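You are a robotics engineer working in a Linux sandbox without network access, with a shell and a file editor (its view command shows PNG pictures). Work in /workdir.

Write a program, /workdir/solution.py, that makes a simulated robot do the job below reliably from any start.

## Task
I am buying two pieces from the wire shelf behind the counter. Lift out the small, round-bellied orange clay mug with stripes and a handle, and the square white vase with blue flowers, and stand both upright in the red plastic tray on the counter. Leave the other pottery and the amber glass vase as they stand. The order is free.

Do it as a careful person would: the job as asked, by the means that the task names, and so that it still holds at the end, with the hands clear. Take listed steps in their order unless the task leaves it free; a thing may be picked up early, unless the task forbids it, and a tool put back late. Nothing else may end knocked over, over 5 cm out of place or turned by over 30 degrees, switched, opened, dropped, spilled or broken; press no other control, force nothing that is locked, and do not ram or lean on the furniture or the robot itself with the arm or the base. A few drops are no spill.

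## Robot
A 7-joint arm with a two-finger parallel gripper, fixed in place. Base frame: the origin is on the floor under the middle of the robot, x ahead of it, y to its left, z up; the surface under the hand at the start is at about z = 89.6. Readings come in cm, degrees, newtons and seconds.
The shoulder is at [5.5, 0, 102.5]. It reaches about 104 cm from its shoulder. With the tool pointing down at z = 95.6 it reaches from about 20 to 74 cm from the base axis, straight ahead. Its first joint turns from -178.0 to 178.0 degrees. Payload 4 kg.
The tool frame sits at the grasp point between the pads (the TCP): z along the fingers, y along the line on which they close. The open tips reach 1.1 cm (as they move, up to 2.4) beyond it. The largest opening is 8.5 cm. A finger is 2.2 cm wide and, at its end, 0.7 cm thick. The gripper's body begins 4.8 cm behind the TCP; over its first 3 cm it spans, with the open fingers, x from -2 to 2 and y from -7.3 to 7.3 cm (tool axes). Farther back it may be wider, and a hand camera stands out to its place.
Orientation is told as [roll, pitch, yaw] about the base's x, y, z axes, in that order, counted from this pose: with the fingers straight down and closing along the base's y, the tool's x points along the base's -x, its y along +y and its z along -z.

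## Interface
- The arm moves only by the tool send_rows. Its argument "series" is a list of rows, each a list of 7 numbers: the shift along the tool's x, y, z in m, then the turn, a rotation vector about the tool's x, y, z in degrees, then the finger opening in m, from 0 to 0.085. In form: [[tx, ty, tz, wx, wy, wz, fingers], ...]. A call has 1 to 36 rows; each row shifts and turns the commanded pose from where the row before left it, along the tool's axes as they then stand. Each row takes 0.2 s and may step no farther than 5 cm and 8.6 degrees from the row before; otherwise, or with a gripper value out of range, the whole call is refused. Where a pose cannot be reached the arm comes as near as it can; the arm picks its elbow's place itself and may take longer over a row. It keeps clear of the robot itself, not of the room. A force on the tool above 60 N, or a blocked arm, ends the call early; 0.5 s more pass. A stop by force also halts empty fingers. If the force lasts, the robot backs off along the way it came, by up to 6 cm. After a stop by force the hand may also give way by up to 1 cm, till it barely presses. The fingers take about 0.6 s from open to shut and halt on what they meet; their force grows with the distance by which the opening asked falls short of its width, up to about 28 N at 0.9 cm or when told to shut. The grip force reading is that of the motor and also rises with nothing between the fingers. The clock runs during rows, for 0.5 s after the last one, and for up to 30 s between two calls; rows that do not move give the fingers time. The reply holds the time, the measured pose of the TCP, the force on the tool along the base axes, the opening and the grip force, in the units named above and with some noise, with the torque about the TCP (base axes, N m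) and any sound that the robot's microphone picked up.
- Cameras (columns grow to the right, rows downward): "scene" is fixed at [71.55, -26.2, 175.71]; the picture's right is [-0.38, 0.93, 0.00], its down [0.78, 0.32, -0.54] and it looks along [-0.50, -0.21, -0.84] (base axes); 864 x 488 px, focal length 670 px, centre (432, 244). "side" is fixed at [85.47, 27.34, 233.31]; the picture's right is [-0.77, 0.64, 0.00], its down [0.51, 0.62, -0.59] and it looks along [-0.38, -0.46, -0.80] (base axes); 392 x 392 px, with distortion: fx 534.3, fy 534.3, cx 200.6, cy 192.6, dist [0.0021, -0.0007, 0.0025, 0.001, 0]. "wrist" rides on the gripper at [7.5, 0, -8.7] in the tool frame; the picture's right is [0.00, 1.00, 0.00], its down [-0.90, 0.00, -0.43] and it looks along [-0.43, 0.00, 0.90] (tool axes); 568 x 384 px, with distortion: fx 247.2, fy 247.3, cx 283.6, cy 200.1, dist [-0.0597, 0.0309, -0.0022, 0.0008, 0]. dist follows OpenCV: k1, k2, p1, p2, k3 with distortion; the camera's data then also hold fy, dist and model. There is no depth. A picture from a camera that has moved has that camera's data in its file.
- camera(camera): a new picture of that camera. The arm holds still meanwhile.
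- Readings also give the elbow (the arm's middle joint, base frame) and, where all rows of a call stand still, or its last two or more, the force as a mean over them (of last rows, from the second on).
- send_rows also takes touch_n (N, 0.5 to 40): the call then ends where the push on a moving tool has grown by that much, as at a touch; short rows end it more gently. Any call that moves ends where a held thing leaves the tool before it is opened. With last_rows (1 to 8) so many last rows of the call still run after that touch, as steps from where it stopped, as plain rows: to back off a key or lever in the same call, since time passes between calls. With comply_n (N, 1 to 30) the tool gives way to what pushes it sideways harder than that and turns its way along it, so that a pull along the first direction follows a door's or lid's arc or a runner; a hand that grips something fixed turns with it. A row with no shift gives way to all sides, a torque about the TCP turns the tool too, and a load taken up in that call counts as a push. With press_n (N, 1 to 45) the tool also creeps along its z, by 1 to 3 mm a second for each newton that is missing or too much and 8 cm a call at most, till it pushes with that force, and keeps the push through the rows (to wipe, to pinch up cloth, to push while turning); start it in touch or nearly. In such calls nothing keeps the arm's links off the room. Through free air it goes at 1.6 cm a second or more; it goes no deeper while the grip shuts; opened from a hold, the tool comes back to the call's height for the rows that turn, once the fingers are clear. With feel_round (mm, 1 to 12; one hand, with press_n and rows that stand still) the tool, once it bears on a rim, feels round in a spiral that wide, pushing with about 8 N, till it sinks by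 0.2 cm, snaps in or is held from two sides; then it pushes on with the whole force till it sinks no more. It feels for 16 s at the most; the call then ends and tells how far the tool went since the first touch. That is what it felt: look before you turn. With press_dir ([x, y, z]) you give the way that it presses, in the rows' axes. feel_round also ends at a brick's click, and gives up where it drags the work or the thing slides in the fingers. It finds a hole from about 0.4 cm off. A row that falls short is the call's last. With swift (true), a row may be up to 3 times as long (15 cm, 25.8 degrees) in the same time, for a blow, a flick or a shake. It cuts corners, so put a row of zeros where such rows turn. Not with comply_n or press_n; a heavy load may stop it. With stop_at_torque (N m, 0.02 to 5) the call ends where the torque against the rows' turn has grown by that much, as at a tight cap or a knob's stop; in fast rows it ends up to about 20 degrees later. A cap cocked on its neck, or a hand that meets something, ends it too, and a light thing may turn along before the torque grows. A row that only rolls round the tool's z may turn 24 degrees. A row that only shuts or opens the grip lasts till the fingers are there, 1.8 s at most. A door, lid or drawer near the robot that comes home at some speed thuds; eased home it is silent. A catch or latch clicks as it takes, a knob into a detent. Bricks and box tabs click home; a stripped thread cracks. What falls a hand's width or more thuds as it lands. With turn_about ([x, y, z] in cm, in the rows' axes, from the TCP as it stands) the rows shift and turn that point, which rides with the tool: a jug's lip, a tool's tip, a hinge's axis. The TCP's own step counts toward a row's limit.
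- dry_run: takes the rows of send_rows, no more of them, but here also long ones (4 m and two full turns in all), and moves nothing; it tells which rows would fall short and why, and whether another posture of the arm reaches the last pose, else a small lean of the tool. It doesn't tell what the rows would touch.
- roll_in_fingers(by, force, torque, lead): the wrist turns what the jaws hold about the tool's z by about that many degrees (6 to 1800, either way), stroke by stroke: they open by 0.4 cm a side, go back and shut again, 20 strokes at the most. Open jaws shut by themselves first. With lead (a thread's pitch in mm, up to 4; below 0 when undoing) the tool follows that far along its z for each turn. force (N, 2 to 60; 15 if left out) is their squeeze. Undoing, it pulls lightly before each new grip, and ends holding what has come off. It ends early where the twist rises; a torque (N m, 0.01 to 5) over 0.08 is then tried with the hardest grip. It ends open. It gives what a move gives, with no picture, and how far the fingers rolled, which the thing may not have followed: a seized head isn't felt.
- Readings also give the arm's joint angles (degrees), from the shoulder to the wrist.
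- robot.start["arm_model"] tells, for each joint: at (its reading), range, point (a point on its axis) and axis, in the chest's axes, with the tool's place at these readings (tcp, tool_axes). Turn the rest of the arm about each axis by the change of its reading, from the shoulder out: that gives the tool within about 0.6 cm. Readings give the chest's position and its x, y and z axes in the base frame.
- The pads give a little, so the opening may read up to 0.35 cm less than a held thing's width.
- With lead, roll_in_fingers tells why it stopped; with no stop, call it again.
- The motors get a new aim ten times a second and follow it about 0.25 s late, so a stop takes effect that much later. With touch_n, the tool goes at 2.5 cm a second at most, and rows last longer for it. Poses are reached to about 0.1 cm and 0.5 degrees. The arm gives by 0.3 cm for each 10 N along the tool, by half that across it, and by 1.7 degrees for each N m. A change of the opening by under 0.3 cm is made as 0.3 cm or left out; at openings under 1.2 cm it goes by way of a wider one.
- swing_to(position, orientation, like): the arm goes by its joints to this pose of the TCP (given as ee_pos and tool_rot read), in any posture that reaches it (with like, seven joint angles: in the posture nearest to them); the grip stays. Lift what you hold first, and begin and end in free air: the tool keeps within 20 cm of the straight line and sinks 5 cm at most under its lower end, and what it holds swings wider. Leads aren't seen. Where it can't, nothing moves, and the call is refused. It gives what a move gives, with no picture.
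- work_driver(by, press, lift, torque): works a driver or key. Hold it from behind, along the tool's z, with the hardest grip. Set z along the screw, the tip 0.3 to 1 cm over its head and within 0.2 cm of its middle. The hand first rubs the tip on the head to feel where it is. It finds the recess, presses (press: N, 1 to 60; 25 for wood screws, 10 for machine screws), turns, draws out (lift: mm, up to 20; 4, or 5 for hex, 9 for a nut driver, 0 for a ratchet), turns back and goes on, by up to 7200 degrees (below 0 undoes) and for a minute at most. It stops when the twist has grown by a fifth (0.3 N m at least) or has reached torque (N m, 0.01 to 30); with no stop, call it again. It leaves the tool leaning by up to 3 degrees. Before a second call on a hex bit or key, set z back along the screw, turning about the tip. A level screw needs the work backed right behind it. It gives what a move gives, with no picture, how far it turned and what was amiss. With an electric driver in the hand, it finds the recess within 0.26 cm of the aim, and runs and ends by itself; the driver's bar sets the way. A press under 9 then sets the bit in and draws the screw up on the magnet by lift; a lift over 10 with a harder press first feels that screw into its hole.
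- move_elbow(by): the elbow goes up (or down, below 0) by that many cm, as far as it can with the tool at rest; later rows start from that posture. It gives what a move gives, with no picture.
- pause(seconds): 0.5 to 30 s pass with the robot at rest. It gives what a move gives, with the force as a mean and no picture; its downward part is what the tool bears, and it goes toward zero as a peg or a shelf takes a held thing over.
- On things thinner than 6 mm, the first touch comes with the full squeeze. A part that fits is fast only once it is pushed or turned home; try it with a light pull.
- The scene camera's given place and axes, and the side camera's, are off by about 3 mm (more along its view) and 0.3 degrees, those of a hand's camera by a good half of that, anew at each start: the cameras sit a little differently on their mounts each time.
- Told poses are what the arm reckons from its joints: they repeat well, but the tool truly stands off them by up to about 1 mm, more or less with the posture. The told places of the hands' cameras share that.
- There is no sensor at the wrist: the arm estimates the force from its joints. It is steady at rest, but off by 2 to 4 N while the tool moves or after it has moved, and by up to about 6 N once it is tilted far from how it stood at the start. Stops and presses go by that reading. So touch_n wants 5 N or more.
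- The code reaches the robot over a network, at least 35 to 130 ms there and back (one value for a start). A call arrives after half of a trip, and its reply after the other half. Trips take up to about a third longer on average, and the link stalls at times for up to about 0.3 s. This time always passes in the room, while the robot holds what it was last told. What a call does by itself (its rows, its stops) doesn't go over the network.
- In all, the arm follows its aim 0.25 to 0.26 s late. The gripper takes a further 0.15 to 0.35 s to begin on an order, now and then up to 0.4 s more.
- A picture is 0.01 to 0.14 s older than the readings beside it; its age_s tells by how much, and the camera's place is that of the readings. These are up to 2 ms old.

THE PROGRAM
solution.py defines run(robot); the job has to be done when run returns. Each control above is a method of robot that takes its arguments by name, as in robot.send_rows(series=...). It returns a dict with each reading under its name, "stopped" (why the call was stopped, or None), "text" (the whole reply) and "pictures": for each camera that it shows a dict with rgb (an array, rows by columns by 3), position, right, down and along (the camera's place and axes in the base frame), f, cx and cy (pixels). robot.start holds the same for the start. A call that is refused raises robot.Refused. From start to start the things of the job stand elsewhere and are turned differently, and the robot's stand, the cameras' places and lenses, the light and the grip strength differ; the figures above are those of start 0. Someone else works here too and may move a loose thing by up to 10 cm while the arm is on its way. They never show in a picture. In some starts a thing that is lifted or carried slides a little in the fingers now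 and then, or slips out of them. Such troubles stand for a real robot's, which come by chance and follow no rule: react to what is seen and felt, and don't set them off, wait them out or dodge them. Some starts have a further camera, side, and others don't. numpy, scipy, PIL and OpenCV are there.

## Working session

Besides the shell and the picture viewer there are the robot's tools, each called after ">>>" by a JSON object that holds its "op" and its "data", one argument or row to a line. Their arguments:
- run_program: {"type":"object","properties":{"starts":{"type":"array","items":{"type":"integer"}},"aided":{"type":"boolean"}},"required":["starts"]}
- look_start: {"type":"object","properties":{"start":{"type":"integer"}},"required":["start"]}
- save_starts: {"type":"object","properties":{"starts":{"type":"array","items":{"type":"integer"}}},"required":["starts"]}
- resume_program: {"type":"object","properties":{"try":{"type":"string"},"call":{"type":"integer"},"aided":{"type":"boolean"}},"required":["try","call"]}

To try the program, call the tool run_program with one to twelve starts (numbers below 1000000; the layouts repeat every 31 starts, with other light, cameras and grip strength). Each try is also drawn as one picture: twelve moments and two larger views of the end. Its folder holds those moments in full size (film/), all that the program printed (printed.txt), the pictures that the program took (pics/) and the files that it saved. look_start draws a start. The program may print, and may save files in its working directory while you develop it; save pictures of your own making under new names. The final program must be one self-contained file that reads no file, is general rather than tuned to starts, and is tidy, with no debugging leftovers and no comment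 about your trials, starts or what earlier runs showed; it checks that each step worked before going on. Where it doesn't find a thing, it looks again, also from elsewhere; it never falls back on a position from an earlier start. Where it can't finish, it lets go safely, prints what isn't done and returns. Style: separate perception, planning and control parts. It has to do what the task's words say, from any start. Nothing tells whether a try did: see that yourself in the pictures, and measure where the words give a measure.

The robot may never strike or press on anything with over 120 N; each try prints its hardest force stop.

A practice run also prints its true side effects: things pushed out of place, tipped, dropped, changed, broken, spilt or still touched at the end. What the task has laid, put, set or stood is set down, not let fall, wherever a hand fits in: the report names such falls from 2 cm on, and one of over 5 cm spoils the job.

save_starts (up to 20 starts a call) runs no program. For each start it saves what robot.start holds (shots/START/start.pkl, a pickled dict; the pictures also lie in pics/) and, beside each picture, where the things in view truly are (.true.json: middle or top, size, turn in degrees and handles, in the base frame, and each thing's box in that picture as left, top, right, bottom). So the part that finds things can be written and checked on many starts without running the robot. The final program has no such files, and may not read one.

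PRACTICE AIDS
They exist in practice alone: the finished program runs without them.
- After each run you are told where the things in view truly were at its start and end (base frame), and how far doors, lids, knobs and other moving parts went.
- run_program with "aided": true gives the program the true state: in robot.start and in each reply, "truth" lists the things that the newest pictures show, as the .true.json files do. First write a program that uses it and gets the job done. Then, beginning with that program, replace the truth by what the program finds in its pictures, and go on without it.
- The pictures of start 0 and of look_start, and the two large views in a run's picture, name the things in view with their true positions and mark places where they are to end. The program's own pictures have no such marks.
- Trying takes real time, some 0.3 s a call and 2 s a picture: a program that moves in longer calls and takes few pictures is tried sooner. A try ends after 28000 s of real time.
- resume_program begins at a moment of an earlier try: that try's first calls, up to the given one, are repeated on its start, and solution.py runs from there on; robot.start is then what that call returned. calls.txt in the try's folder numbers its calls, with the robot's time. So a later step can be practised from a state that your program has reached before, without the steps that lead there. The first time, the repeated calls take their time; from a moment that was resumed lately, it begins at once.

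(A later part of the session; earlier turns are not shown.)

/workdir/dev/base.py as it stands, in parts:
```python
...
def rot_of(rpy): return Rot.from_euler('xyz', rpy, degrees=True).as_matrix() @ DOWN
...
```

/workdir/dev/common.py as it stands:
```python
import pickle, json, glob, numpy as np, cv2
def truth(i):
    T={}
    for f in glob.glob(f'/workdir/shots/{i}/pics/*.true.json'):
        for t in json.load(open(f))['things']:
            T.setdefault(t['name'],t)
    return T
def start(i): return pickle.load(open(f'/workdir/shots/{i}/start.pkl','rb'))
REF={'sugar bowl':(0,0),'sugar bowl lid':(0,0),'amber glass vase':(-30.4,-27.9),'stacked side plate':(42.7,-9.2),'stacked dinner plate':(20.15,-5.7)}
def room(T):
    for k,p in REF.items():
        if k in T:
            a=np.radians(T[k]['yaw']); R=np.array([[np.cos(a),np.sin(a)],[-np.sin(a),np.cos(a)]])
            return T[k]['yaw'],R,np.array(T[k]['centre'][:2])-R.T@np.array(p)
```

```bash
cd /workdir; ls runs/003_start1 runs/003_start1/pics | head -70; grep -v "^\['" runs/003_start1/printed.txt | cut -c1-260 | head -90; head -12 runs/003_start1/calls.txt | cut -c1-200
```

```text
runs/003_start1:
calls.txt
film
film.png
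pics
printed.txt
shots.pkl
solution.py

runs/003_start1/pics:
000_scene.json
000_scene.png
000_side.json
000_side.png
000_wrist.json
000_wrist.png
004_wrist.json
004_wrist.png
005_scene.json
005_scene.png
007_wrist.json
007_wrist.png
008_scene.json
008_scene.png
010_wrist.json
010_wrist.png
011_scene.json
011_scene.png
013_wrist.json
013_wrist.png
014_scene.json
014_scene.png
016_wrist.json
016_wrist.png
017_scene.json
017_scene.png
019_wrist.json
019_wrist.png
020_scene.json
020_scene.png
022_wrist.json
022_wrist.png
023_scene.json
023_scene.png
025_wrist.json
025_wrist.png
026_scene.json
026_scene.png
028_wrist.json
028_wrist.png
029_scene.json
029_scene.png
031_wrist.json
031_wrist.png
032_scene.json
032_scene.png
034_wrist.json
034_wrist.png
035_scene.json
035_scene.png
037_wrist.json
037_wrist.png
038_scene.json
038_scene.png
040_wrist.json
040_wrist.png
041_scene.json
041_scene.png
043_wrist.json
043_wrist.png
{'striped clay mug': {'name': 'striped clay mug', 'centre': [21.8, 56.5, 94.4], 'size': [10.4, 8.7, 8.4], 'yaw': 127.0, 'tilt': 0, 'foot_top_z': [90.2, 98.6]}, 'red tray': {'name': 'red tray', 'top': [21.0, 17.7, 90.6], 'size': [27.1, 14.4], 'yaw': 162.0}, 'sq
move err 0.09 t 2.4 [2.57, 37.5, 122.04] [0.2, 0.0, 0.0] F [-0.4, -0.3, -1.2] M [0.08, -0.16, 0.0] w 8.51 0.2 q [68.3, 13.2, -38.1, 62.0, 8.5, 107.2, 76.9] None
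time: 2.4
ee_pos: [2.57, 37.5, 122.04]
tool_rot: [0.2, 0.0, 0.0]
ft_force: [-0.4, -0.3, -1.2]
moment: [0.08, -0.16, 0.0]
gripper_width: 8.51
grasp_force: 0.2
joint angles: [68.3, 13.2, -38.1, 62.0, 8.5, 107.2, 76.9]
elbow: [10.01, 8.39, 143.5]
joints allow a turn about the tool's z of: [10.0, -120.0]
chest position: [0.01, 0.01, 102.48]
chest axes: [[1.0, 0.0, 0.0], [0.0, 1.0, 0.0], [0.0, 0.0, 1.0]] ['stopped', 'text', 'time', 'ee_pos', 'tool_rot', 'ft_force', 'moment', 'gripper_width', 'grasp_force', 'joint angles', 'elbow', "joints allow a turn about the tool's z of", 'chest position', 'che
[50.45221326 -9.85132374  0.         90.42443894  0.15722958 79.42709051
 -0.4696535 ]
swing t 6.9 [27.84, 26.59, 120.0] [0.0, 19.8, -129.9] F [-2.0, -1.2, -0.5] M [0.11, -0.1, 0.04] w 8.51 0.1 q [48.4, -9.7, -1.6, 90.2, -0.3, 79.7, 0.1] None
time: 6.9
ee_pos: [27.84, 26.59, 120.0]
tool_rot: [0.0, 19.8, -129.9]
ft_force: [-2.0, -1.2, -0.5]
moment: [0.11, -0.1, 0.04]
gripper_width: 8.51
grasp_force: 0.1
joint angles: [48.4, -9.7, -1.6, 90.2, -0.3, 79.7, 0.1]
elbow: [1.71, -5.7, 143.99]
chest position: [0.01, 0.01, 102.48]
chest axes: [[1.0, 0.0, 0.0], [0.0, 1.0, 0.0], [0.0, 0.0, 1.0]]
taken ['stopped', 'text', 'taken', 'truth', 'pictures']
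move err 0.12 t 8.8 [33.08, 32.72, 118.1] [0.2, 60.4, -130.0] F [-1.0, -0.5, -0.2] M [-0.01, 0.06, -0.07] w 8.51 0.2 q [47.6, -20.4, -2.2, 126.1, -1.8, 13.9, 1.2] None
move err 0.11 t 10.5 [23.73, 40.36, 117.98] [-0.2, 60.0, -115.2] F [-2.2, 0.2, -0.8] M [-0.02, -0.31, -0.25] w 8.51 0.0 q [59.3, -17.6, -5.6, 124.4, -5.2, 13.2, 3.6] None
move err 0.11 t 12.9 [45.13, 25.24, 118.02] [-0.3, 54.7, -135.1] F [-3.0, 0.6, 0.6] M [-0.27, 0.01, -0.19] w 8.51 0.1 q [70.8, -16.4, 38.7, 116.4, -9.4, 23.7, 23.7] None
move err 0.10 t 14.3 [53.96, 20.45, 118.01] [0.0, 55.1, -129.7] F [-1.1, 1.7, -1.4] M [0.01, -0.21, -0.18] w 8.51 0.1 q [104.3, -20.9, 82.2, 105.8, -17.4, 31.0, 48.1] None
move err 0.04 t 16.8 [40.76, 41.93, 115.99] [2.5, 79.8, -128.1] F [-4.6, -1.4, -2.3] M [0.37, -0.34, -0.42] w 8.51 0.0 q [154.8, -16.3, 93.1, 135.2, -21.9, -41.6, 31.6] None
move err 2.47 t 18.8 [42.49, 43.88, 119.93] [-178.9, 77.1, 51.0] F [-1.6, -0.4, 0.9] M [-0.19, 0.28, -0.14] w 8.51 0.1 q [175.4, -55.2, 93.8, 138.3, -4.9, -84.9, 59.9] None
move err 16.19 t 19.7 [42.45, 43.89, 119.94] [-178.9, 77.1, 51.1] F [-2.9, -0.7, -0.2] M [-0.03, 0.11, -0.22] w 8.51 0.0 q [175.5, -56.3, 92.8, 138.3, -5.1, -85.1, 61.4] None
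move err 0.05 t 21.7 [57.36, 30.57, 122.04] [179.5, 64.8, 30.1] F [-2.0, 0.0, -0.4] M [-0.16, 0.24, -0.05] w 8.51 0.1 q [160.8, -63.2, 101.8, 131.9, 14.8, -89.5, 61.1] None
move err 0.16 t 23.5 [53.53, 41.77, 114.02] [-0.7, 75.5, -141.2] F [-3.8, -1.0, 1.0] M [-0.14, 0.02, -0.07] w 8.51 0.1 q [164.8, -44.4, 90.9, 120.5, -43.8, -54.5, 73.2] None
move err 6.38 t 25.1 [44.42, 49.11, 111.47] [-0.7, 75.0, -129.5] F [-2.2, 0.1, 0.0] M [0.03, 0.01, -0.27] w 8.51 0.1 q [175.6, -48.7, 90.4, 124.1, -40.3, -58.0, 73.0] None
move err 11.02 t 26.0 [44.42, 49.23, 111.4] [-0.9, 74.9, -129.3] F [-2.8, 0.5, 1.1] M [-0.06, 0.06, -0.34] w 8.51 0.0 q [175.4, -46.5, 92.6, 123.9, -39.3, -55.3, 70.4] None
move err 11.09 t 27.0 [44.35, 49.17, 111.32] [-1.1, 74.9, -129.5] F [-1.5, 0.5, 1.4] M [-0.11, 0.14, -0.14] w 8.51 0.0 q [175.4, -45.9, 93.3, 124.1, -38.9, -54.9, 69.4] None
move err 9.87 t 27.9 [42.77, 48.7, 110.28] [-0.8, 75.0, -127.6] F [-2.0, 0.6, -0.2] M [0.01, -0.01, -0.25] w 8.51 0.0 q [175.4, -48.6, 91.2, 127.3, -37.6, -58.1, 70.1] None
move err 0.04 t 29.9 [24.13, 45.43, 102.01] [-0.6, 65.0, -95.7] F [-0.5, 0.1, -2.2] M [0.47, -0.12, 0.01] w 8.51 0.1 q [168.8, -52.5, 85.6, 142.4, -35.1, -36.8, 78.4] None
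move err 0.82 t 34.6 [24.42, 48.44, 105.41] [0.0, 39.7, -99.0] F [-2.3, 0.6, -0.6] M [0.06, -0.3, -0.02] w 8.51 0.1 q [175.5, -22.9, 95.7, 113.2, 37.1, 27.7, -17.6] None
move err 0.09 t 36.9 [30.38, 29.59, 117.96] [-0.3, 30.2, -130.4] F [-0.9, 1.2, 0.3] M [-0.18, -0.01, -0.2] w 8.51 0.1 q [124.9, -24.1, 44.6, 101.1, 32.7, 70.5, -33.3] None
1 2.4 s send_rows
2 6.9 s swing_to
3 7.0 s camera
4 7.0 s camera
5 8.8 s send_rows
6 8.9 s camera
7 8.9 s camera
8 10.5 s send_rows
9 10.5 s camera
10 10.6 s camera
11 12.9 s send_rows
12 12.9 s camera
```

View /workdir/runs/003_start1/film.png

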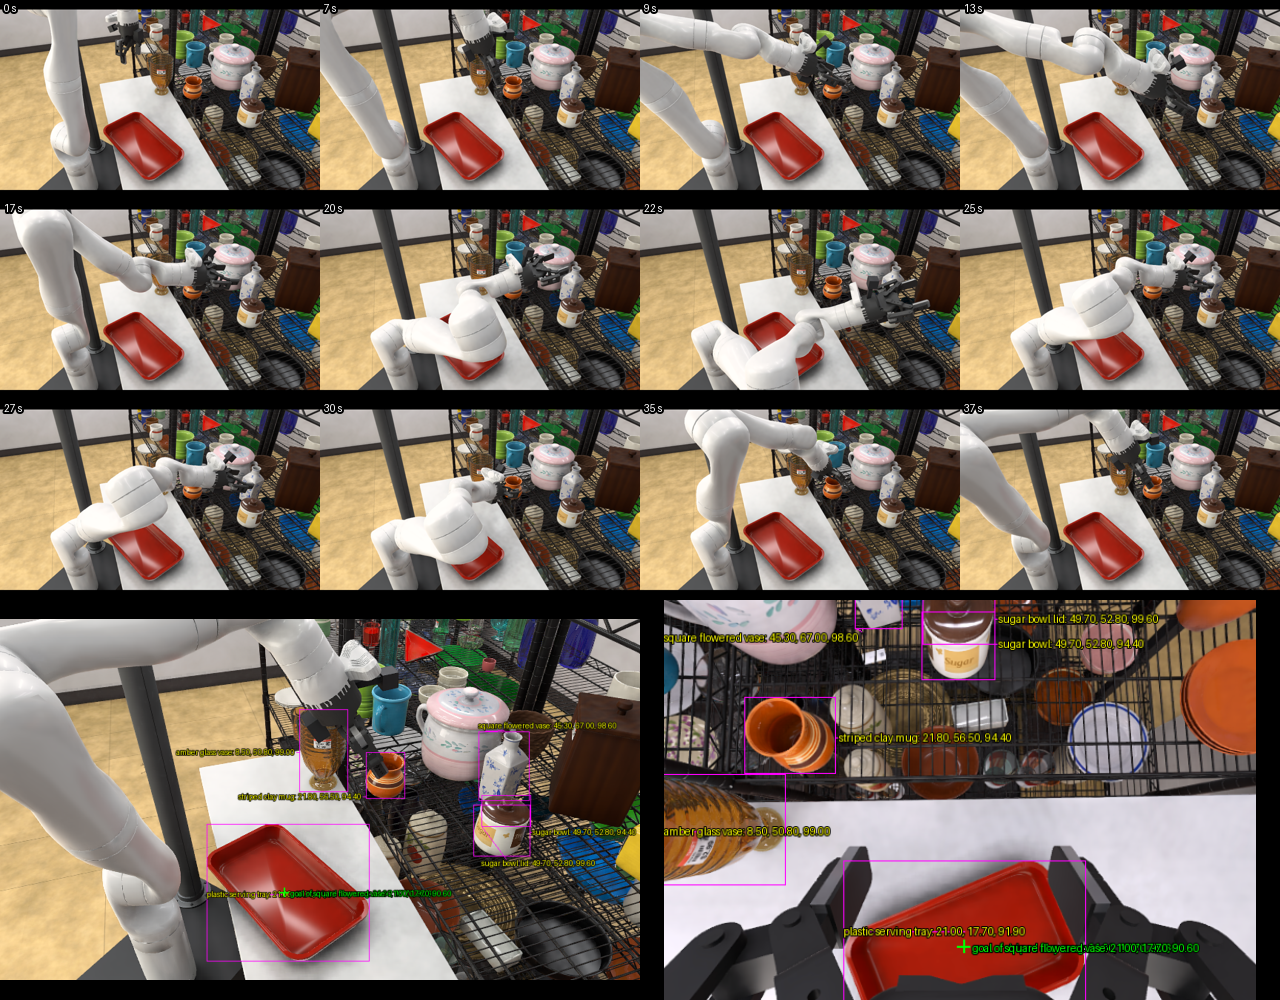

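```bash
cd /workdir; cat >> dev/common.py <<'E'
def grid(ims, n, path, scale=1, rgb=True):
    out=[]
    for i,im in enumerate(ims):
        if im.ndim==2: im=np.dstack([im]*3)
        im=np.ascontiguousarray(im[...,::-1] if rgb else im).astype(np.uint8)
        if scale!=1: im=cv2.resize(im,None,fx=scale,fy=scale,interpolation=cv2.INTER_CUBIC if scale>1 else cv2.INTER_AREA)
        if out and im.shape!=out[0].shape: im=cv2.resize(im,out[0].shape[1::-1])
        cv2.putText(im,str(i),(5,20),0,.6,(0,255,0),2); out.append(im)
    while len(out)%n: out.append(np.zeros_like(out[0]))
    cv2.imwrite(path,np.vstack([np.hstack(out[k:k+n]) for k in range(0,len(out),n)]))
E
python3 - <<'E'
import sys; sys.path.insert(0,'/workdir/dev')
from common import *
S=pickle.load(open('runs/003_start1/shots.pkl','rb'))
W=[s for s in S if s[0]=='wrist']
grid([W[i][1]['rgb'] for i in [0,1,2,3,4,5,6,8,9,10,14,15]],3,'dev/v/a.png')
yaw,R,o=room(truth(1)); seen=set()
for s in S:
    for t in s[3]:
        c=t.get('centre',t.get('top')); k=(t['name'],tuple(c))
        if k not in seen and c[2]>85: seen.add(k); print(t['name'],(R@(c[:2]-o)).round(1),t['size'],t['yaw']-yaw,t.get('foot_top_z'))
E
```

```text
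striped clay mug [-23.9 -15. ] [10.4, 8.7, 8.4] 167.0 [90.2, 98.6]
red tray [  0.5 -45.2] [27.1, 14.4] 202.0 None
square flowered vase [-12.6   8.2] [6.7, 6.7, 16.8] 16.0 [90.2, 107.0]
plastic serving tray [  0.5 -45.2] [29.3, 16.6, 3.4] 202.0 [90.2, 93.6]
amber glass vase [-30.4 -27.9] [10.6, 10.6, 17.8] 0.0 [90.2, 107.9]
sugar bowl lid [-0.1  0.1] [9.2, 9.2, 3.1] 0.0 [98.1, 101.2]
sugar bowl [-0.1  0.1] [9.3, 9.1, 8.5] 0.0 [90.2, 98.7]
stacked dinner plate [20.  -5.6] [24.5, 24.5, 2.5] 0.0 [148.2, 150.7]
stacked dinner plate [20.  -5.6] [24.5, 24.5, 2.5] 0.0 [148.9, 151.4]
stacked dinner plate [20.  -5.6] [24.5, 24.5, 2.5] 0.0 [149.6, 152.1]
stacked dinner plate [20.  -5.6] [24.5, 24.5, 2.5] 0.0 [150.3, 152.8]
tureen lid [-28.1   6.5] [18.6, 18.7, 6.1] 46.0 [104.9, 111.0]
flowered tureen [-28.    6.5] [23.5, 18.5, 15.4] 45.0 [90.2, 105.5]
stacked side plate [42.7 -8.7] [17.2, 17.2, 2.0] 0.0 [91.5, 93.5]
stacked side plate [42.7 -8.7] [17.2, 17.2, 2.0] 0.0 [90.8, 92.8]
stacked side plate [42.7 -8.7] [17.2, 17.2, 2.0] 0.0 [90.2, 92.2]
pottery vase [39.3  7.2] [10.6, 10.6, 16.2] 0.0 [90.2, 106.4]
wooden caddy lid [-6.  27.2] [15.4, 15.4, 4.7] -40.0 [110.9, 115.6]
wooden caddy [-6.  27.2] [14.8, 14.8, 21.4] -40.0 [90.2, 111.5]
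votive cup box [16.2 14.4] [15.9, 13.6, 11.7] 0.0 [148.2, 159.9]
pottery vase [31.3 13.2] [10.6, 10.6, 16.2] 0.0 [148.2, 164.4]
pierced potpourri lid [29.2 24. ] [11.7, 11.7, 6.7] 20.0 [97.0, 103.8]
square jar [15.1 23.2] [7.7, 7.7, 11.7] 12.0 [90.2, 101.8]
woven basket [-27.6  25.6] [11.7, 11.1, 9.2] 0.0 [90.2, 99.4]
large mug [-48.7  -3.7] [13.4, 10.4, 11.4] -50.0 [90.2, 101.6]
```

View /workdir/dev/v/a.png

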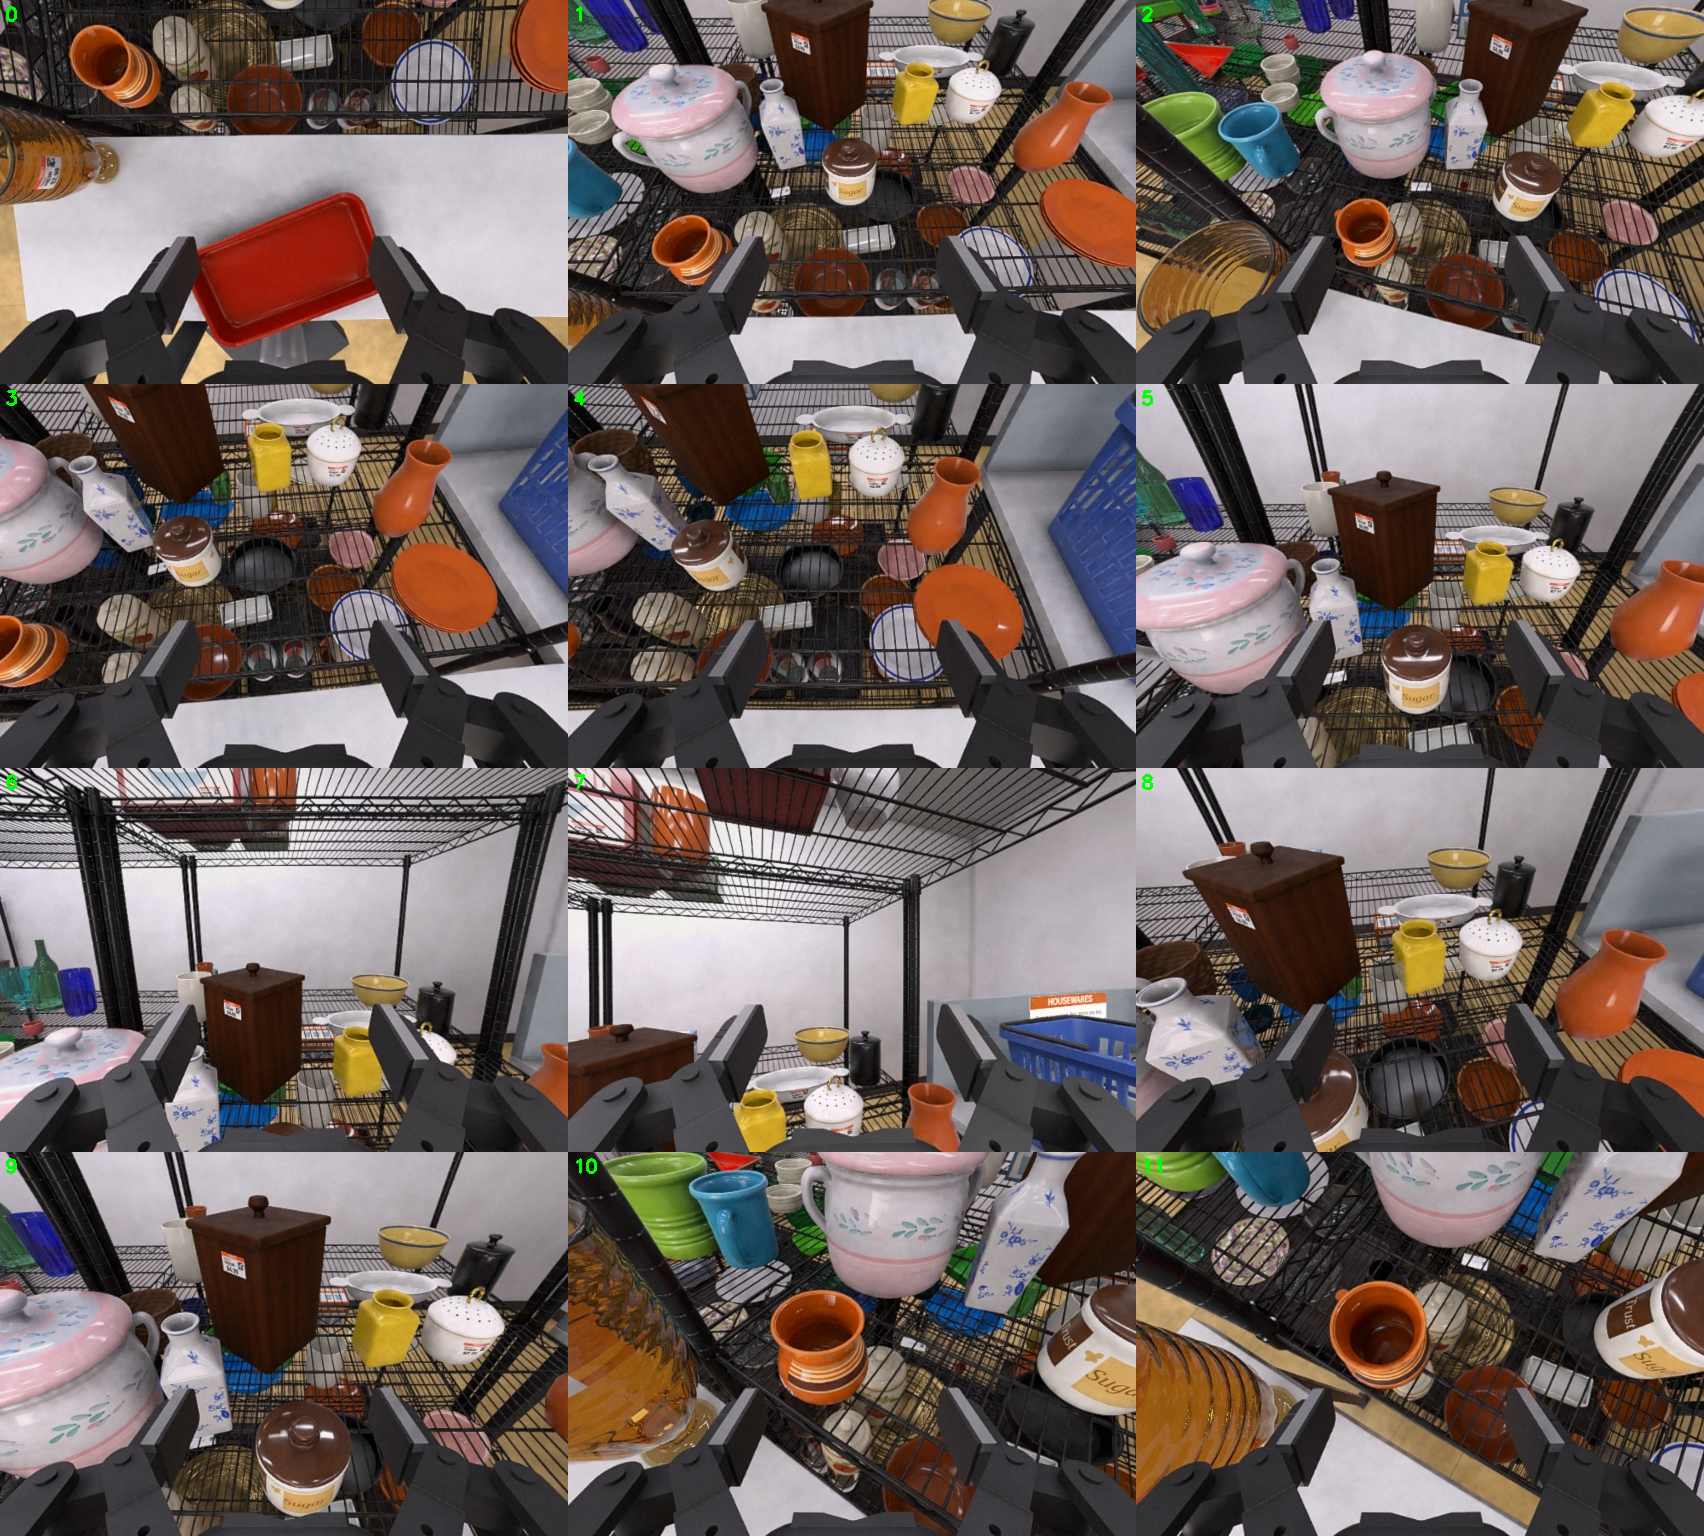

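```bash
cd /workdir; cat >> dev/common.py <<'E'
def proj(p, X):
    X=np.asarray(X,float); d=X-p['position']; z=d@p['along']; zz=np.maximum(z,1e-3); x=d@p['right']/zz; y=d@p['down']/zz
    k1,k2,p1,p2,k3=p.get('dist',np.zeros(5)); r=np.minimum(x*x+y*y,9); g=1+k1*r+k2*r*r+k3*r**3
    return np.stack([p['f']*(x*g+2*p1*x*y+p2*(r+2*x*x))+p['cx'], p.get('fy',p['f'])*(y*g+p1*(r+2*y*y)+2*p2*x*y)+p['cy']],-1)
def samp(p,X,img=None):
    uv=proj(p,X).astype(np.float32); return cv2.remap(p['rgb'] if img is None else img,uv[...,0],uv[...,1],cv2.INTER_CUBIC)
E
python3 - <<'E'
import sys; sys.path.insert(0,'/workdir/dev')
from common import *
S=pickle.load(open('runs/003_start1/shots.pkl','rb'))
W=[s[1] for s in S if s[0]=='wrist']
def ortho(p,i,z):
    yaw,R,o=room(truth(i)); z0=truth(i)['striped clay mug']['foot_top_z'][0]
    u,v=np.meshgrid(np.arange(-60,70,.2),np.arange(40,-70,-.2))
    X=np.dstack([np.dstack([u,v])@R+o,u*0+z0+z]); im=samp(p,X).copy()
    for a in range(-60,70,10): cv2.line(im,((a+60)*5,0),((a+60)*5,550),(0,255,255),1); cv2.putText(im,str(a),((a+60)*5,540),0,.4,(255,255,0),1)
    for a in range(-60,40,10): cv2.line(im,(0,(40-a)*5),(650,(40-a)*5),(0,255,255),1); cv2.putText(im,str(a),(0,(40-a)*5),0,.4,(255,255,0),1)
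    return im
grid([ortho(W[0],1,0),ortho(W[4],1,0),ortho(W[15],1,0),ortho(start(19)['pictures']['scene'],19,0),ortho(start(19)['pictures']['scene'],19,58),ortho(start(0)['pictures']['side'],0,0),ortho(start(0)['pictures']['side'],0,58),ortho(start(16)['pictures']['side'],16,58),ortho(start(11)['pictures']['scene'],11,58)],3,'dev/v/a.png')
E
```

```text
(no output)
```

View /workdir/dev/v/a.png

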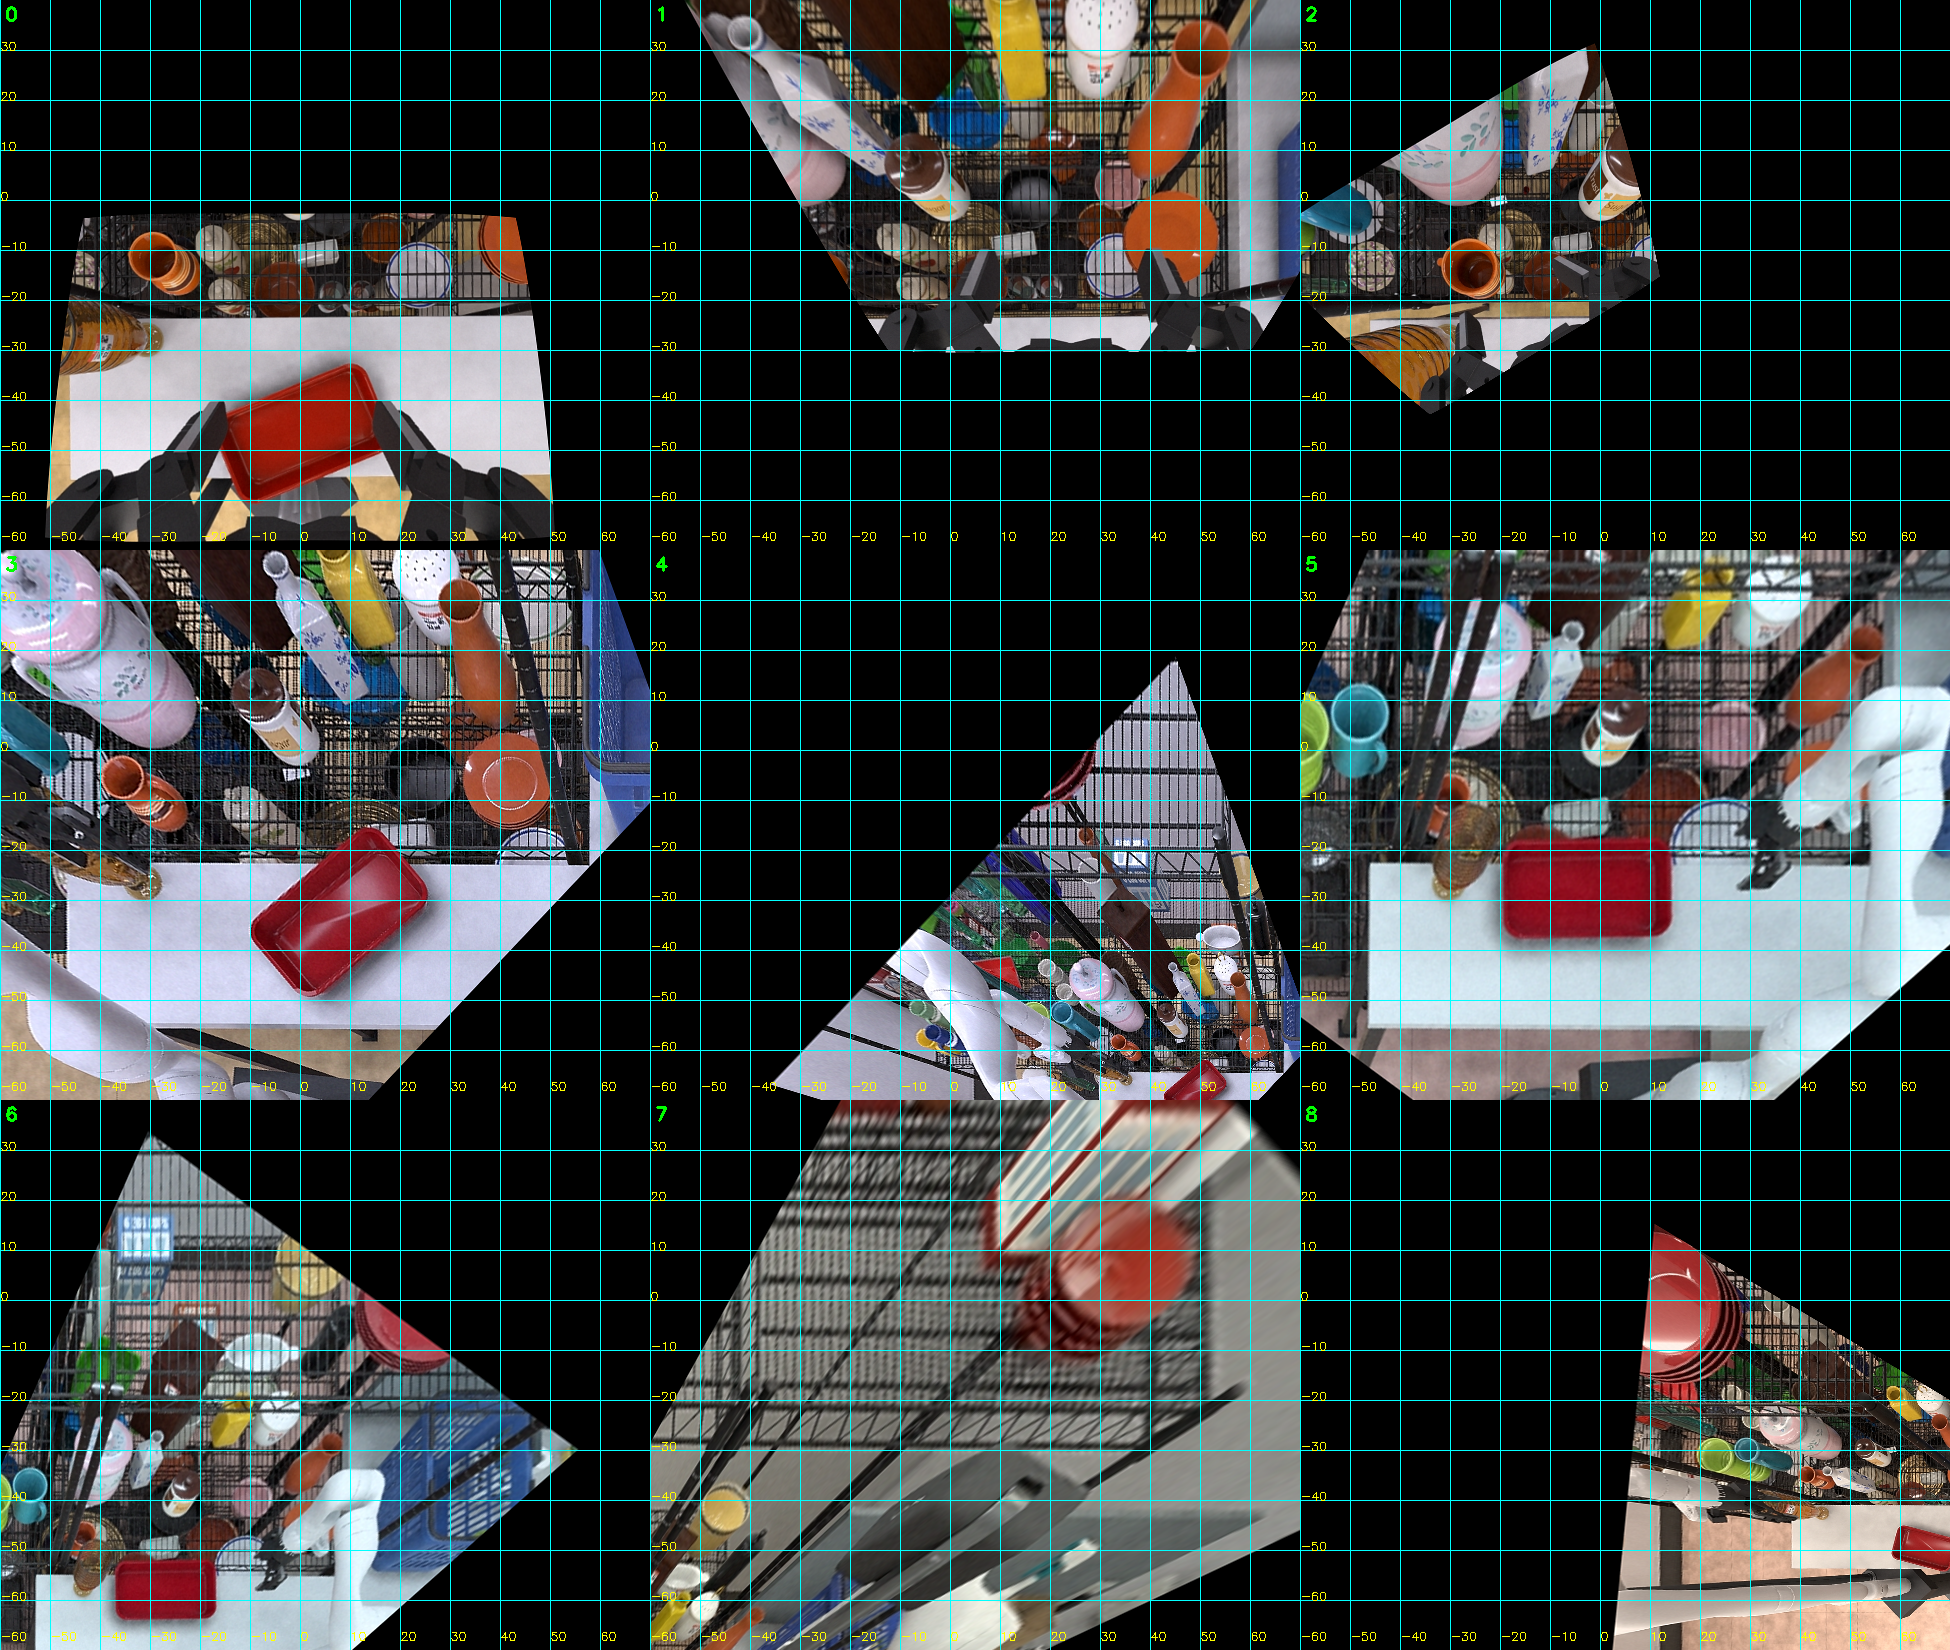

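```bash
cd /workdir; python3 - <<'E'
import sys; sys.path.insert(0,'/workdir/dev')
from common import *
S=pickle.load(open('runs/003_start1/shots.pkl','rb'))
W=[s[1] for s in S if s[0]=='wrist']
def front(p,t,w,h,k):
    c=np.array(t['centre'][:2]); z0=t['foot_top_z'][0]
    if 'mug' in t['name']: a=np.radians(t['yaw']); c=c-0.85*np.array([np.cos(a),np.sin(a)])
    d=c-p['position'][:2]; d/=np.linalg.norm(d); r=np.array([d[1],-d[0]])
    u,z=np.meshgrid(np.arange(-w,w,1/k),np.arange(h,-3,-1/k))
    im=samp(p,np.dstack([c+u[...,None]*r,z+z0])).copy()
    for a in range(-w,w):
        for b in range(-3,h): cv2.circle(im,((a+w)*k,(h-b)*k),2 if a==0 or b%5==0 else 1,(0,255,0),-1)
    return im
V='square flowered vase';M='striped clay mug'
grid([front(W[j],truth(1)[V],6,20,32) for j in (9,10,14)]+[front(start(i)['pictures']['scene'],truth(i)[V],6,20,32) for i in (14,8,2,15,3,16,17)],5,'dev/v/a.png')
grid([front(W[j],truth(1)[M],8,14,30) for j in (14,15)]+[front(start(i)['pictures']['scene'],truth(i)[M],8,14,30) for i in (14,8,2,15,4,10)],4,'dev/v/b.png')
E
```

```text
(no output)
```

View /workdir/dev/v/a.png

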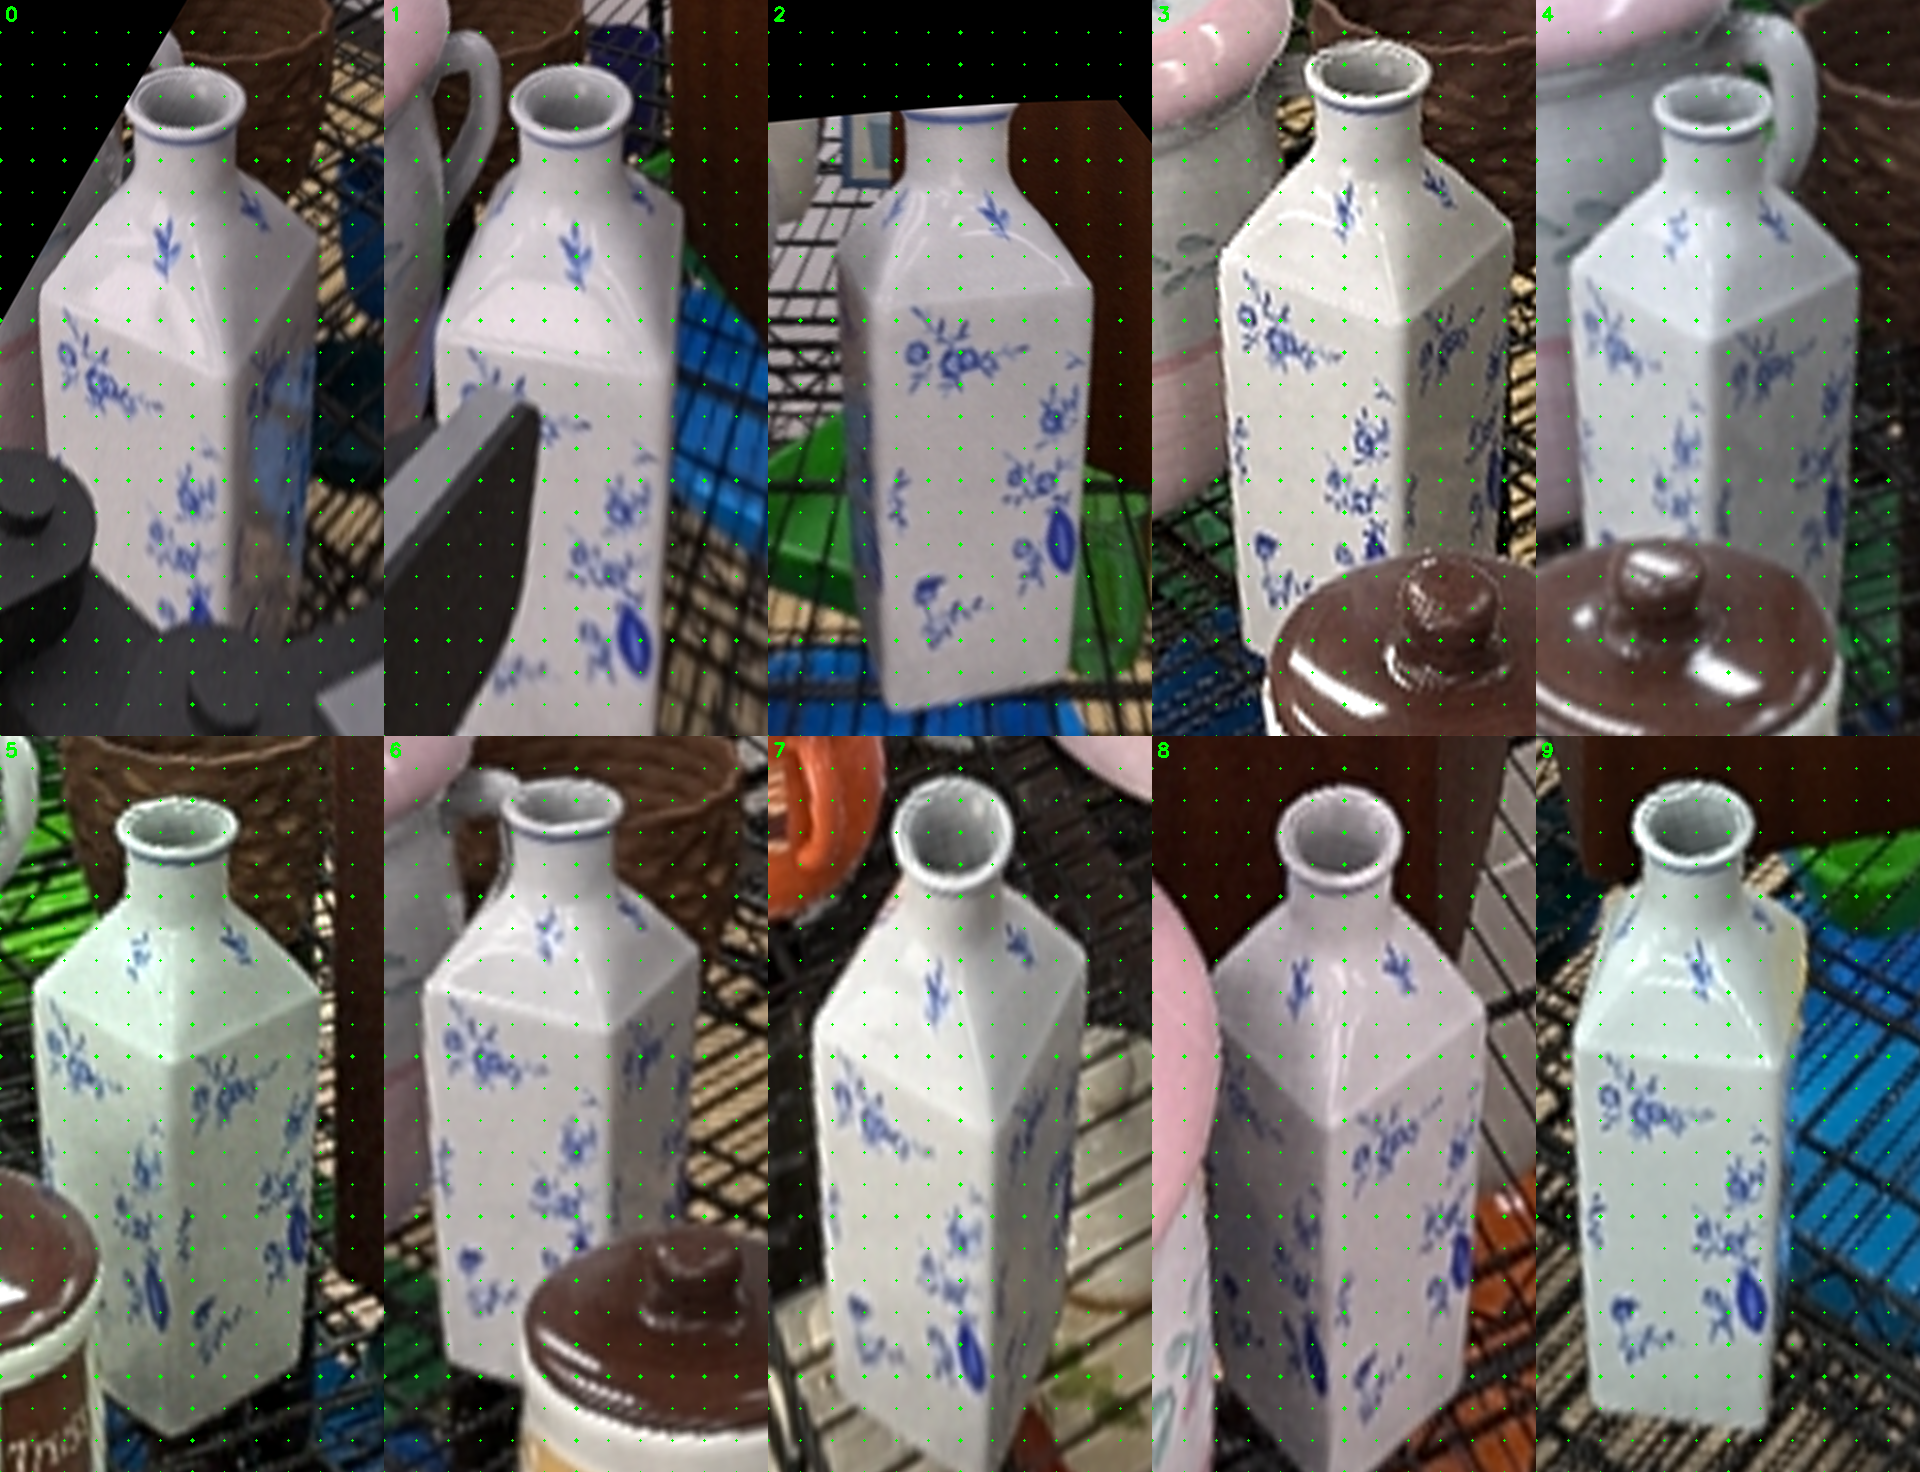

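View /workdir/dev/v/b.png

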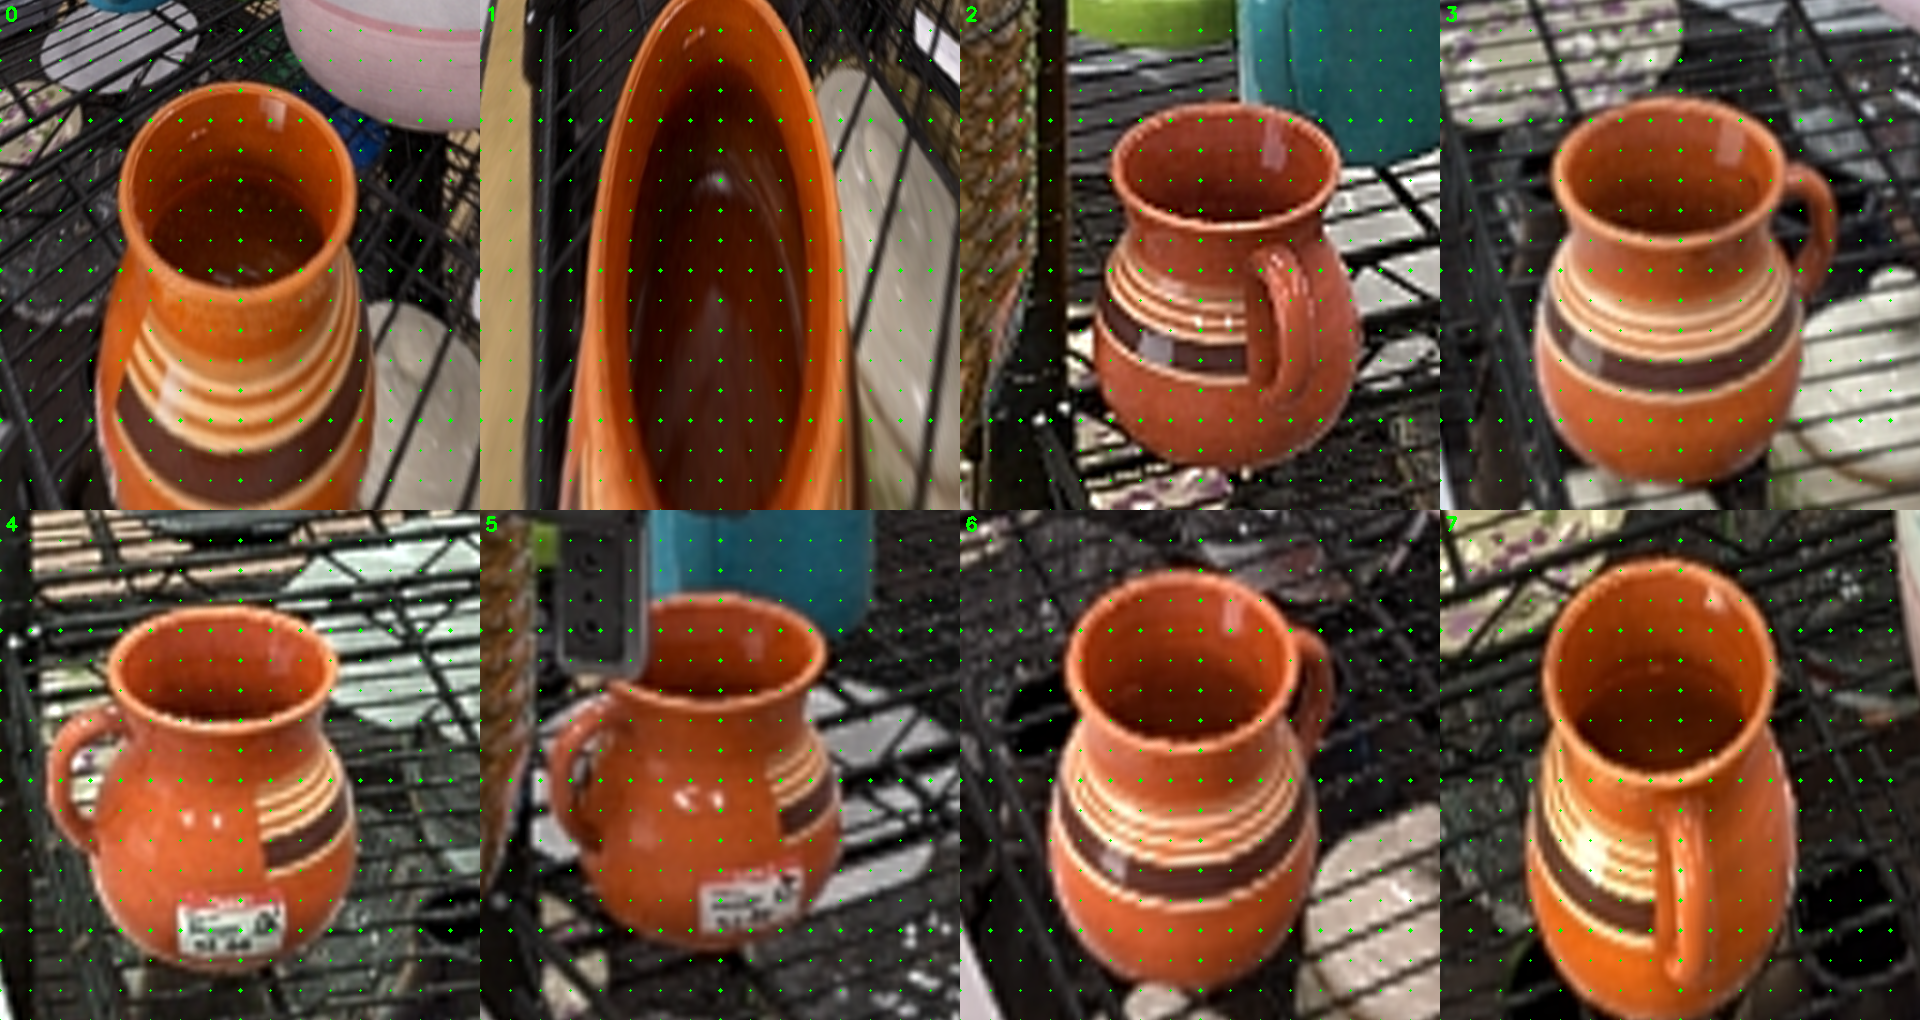

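```bash
cd /workdir; python3 - <<'E'
import sys; sys.path.insert(0,'/workdir/dev')
from base import *
from common import *
S=pickle.load(open('runs/003_start1/shots.pkl','rb'))
W=[s for s in S if s[0]=='scene']
def plane(p,st,ax):
    R=rot_of(st['tool_rot']); t=np.array(st['ee_pos']); k=16
    u,z=np.meshgrid(np.arange(-14,14,1/k),np.arange(-38,5,1/k))
    im=samp(p,t+u[...,None]*R[:,ax]+z[...,None]*R[:,2]).copy()
    im=(255*(im/255.)**.6).astype(np.uint8)
    for a in range(-14,14):
        for b in range(-38,5): cv2.circle(im,((a+14)*k,(b+38)*k),2 if a%5==0 and b%5==0 else 0,(0,255,0) if a else (255,0,0),-1)
    d=t-R[:,2]*10-p['position']; print(np.round(R.T@d/np.linalg.norm(d),2))
    return im
c=[]
for i in range(20):
    s=start(i)
    for cam in ('scene','side'): c.append((s['pictures'][cam],s))
c+=[(w[1],w[2]) for w in W]
def sc(p,st,ax):
    R=rot_of(st['tool_rot']); t=np.array(st['ee_pos'])-R[:,2]*14; d=t-p['position']; uv=proj(p,t)
    return abs(R[:,1-ax]@d)/np.linalg.norm(d)*(uv[1]>10)*(0<uv[0]<p['rgb'].shape[1])
ims=[]
for ax in (0,1):
    for p,st in sorted(c,key=lambda x:-sc(*x,ax))[:4]: ims.append(plane(p,st,ax))
grid(ims,4,'dev/v/a.png')
E
```

```text
[0.06 0.93 0.37]
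[0.3  0.9  0.32]
[ 0.11 -0.85  0.51]
[ 0.02 -0.83  0.56]
[-0.92 -0.13  0.38]
[-0.89 -0.27  0.37]
[-0.84 -0.16  0.52]
[-0.8  -0.46  0.38]
```

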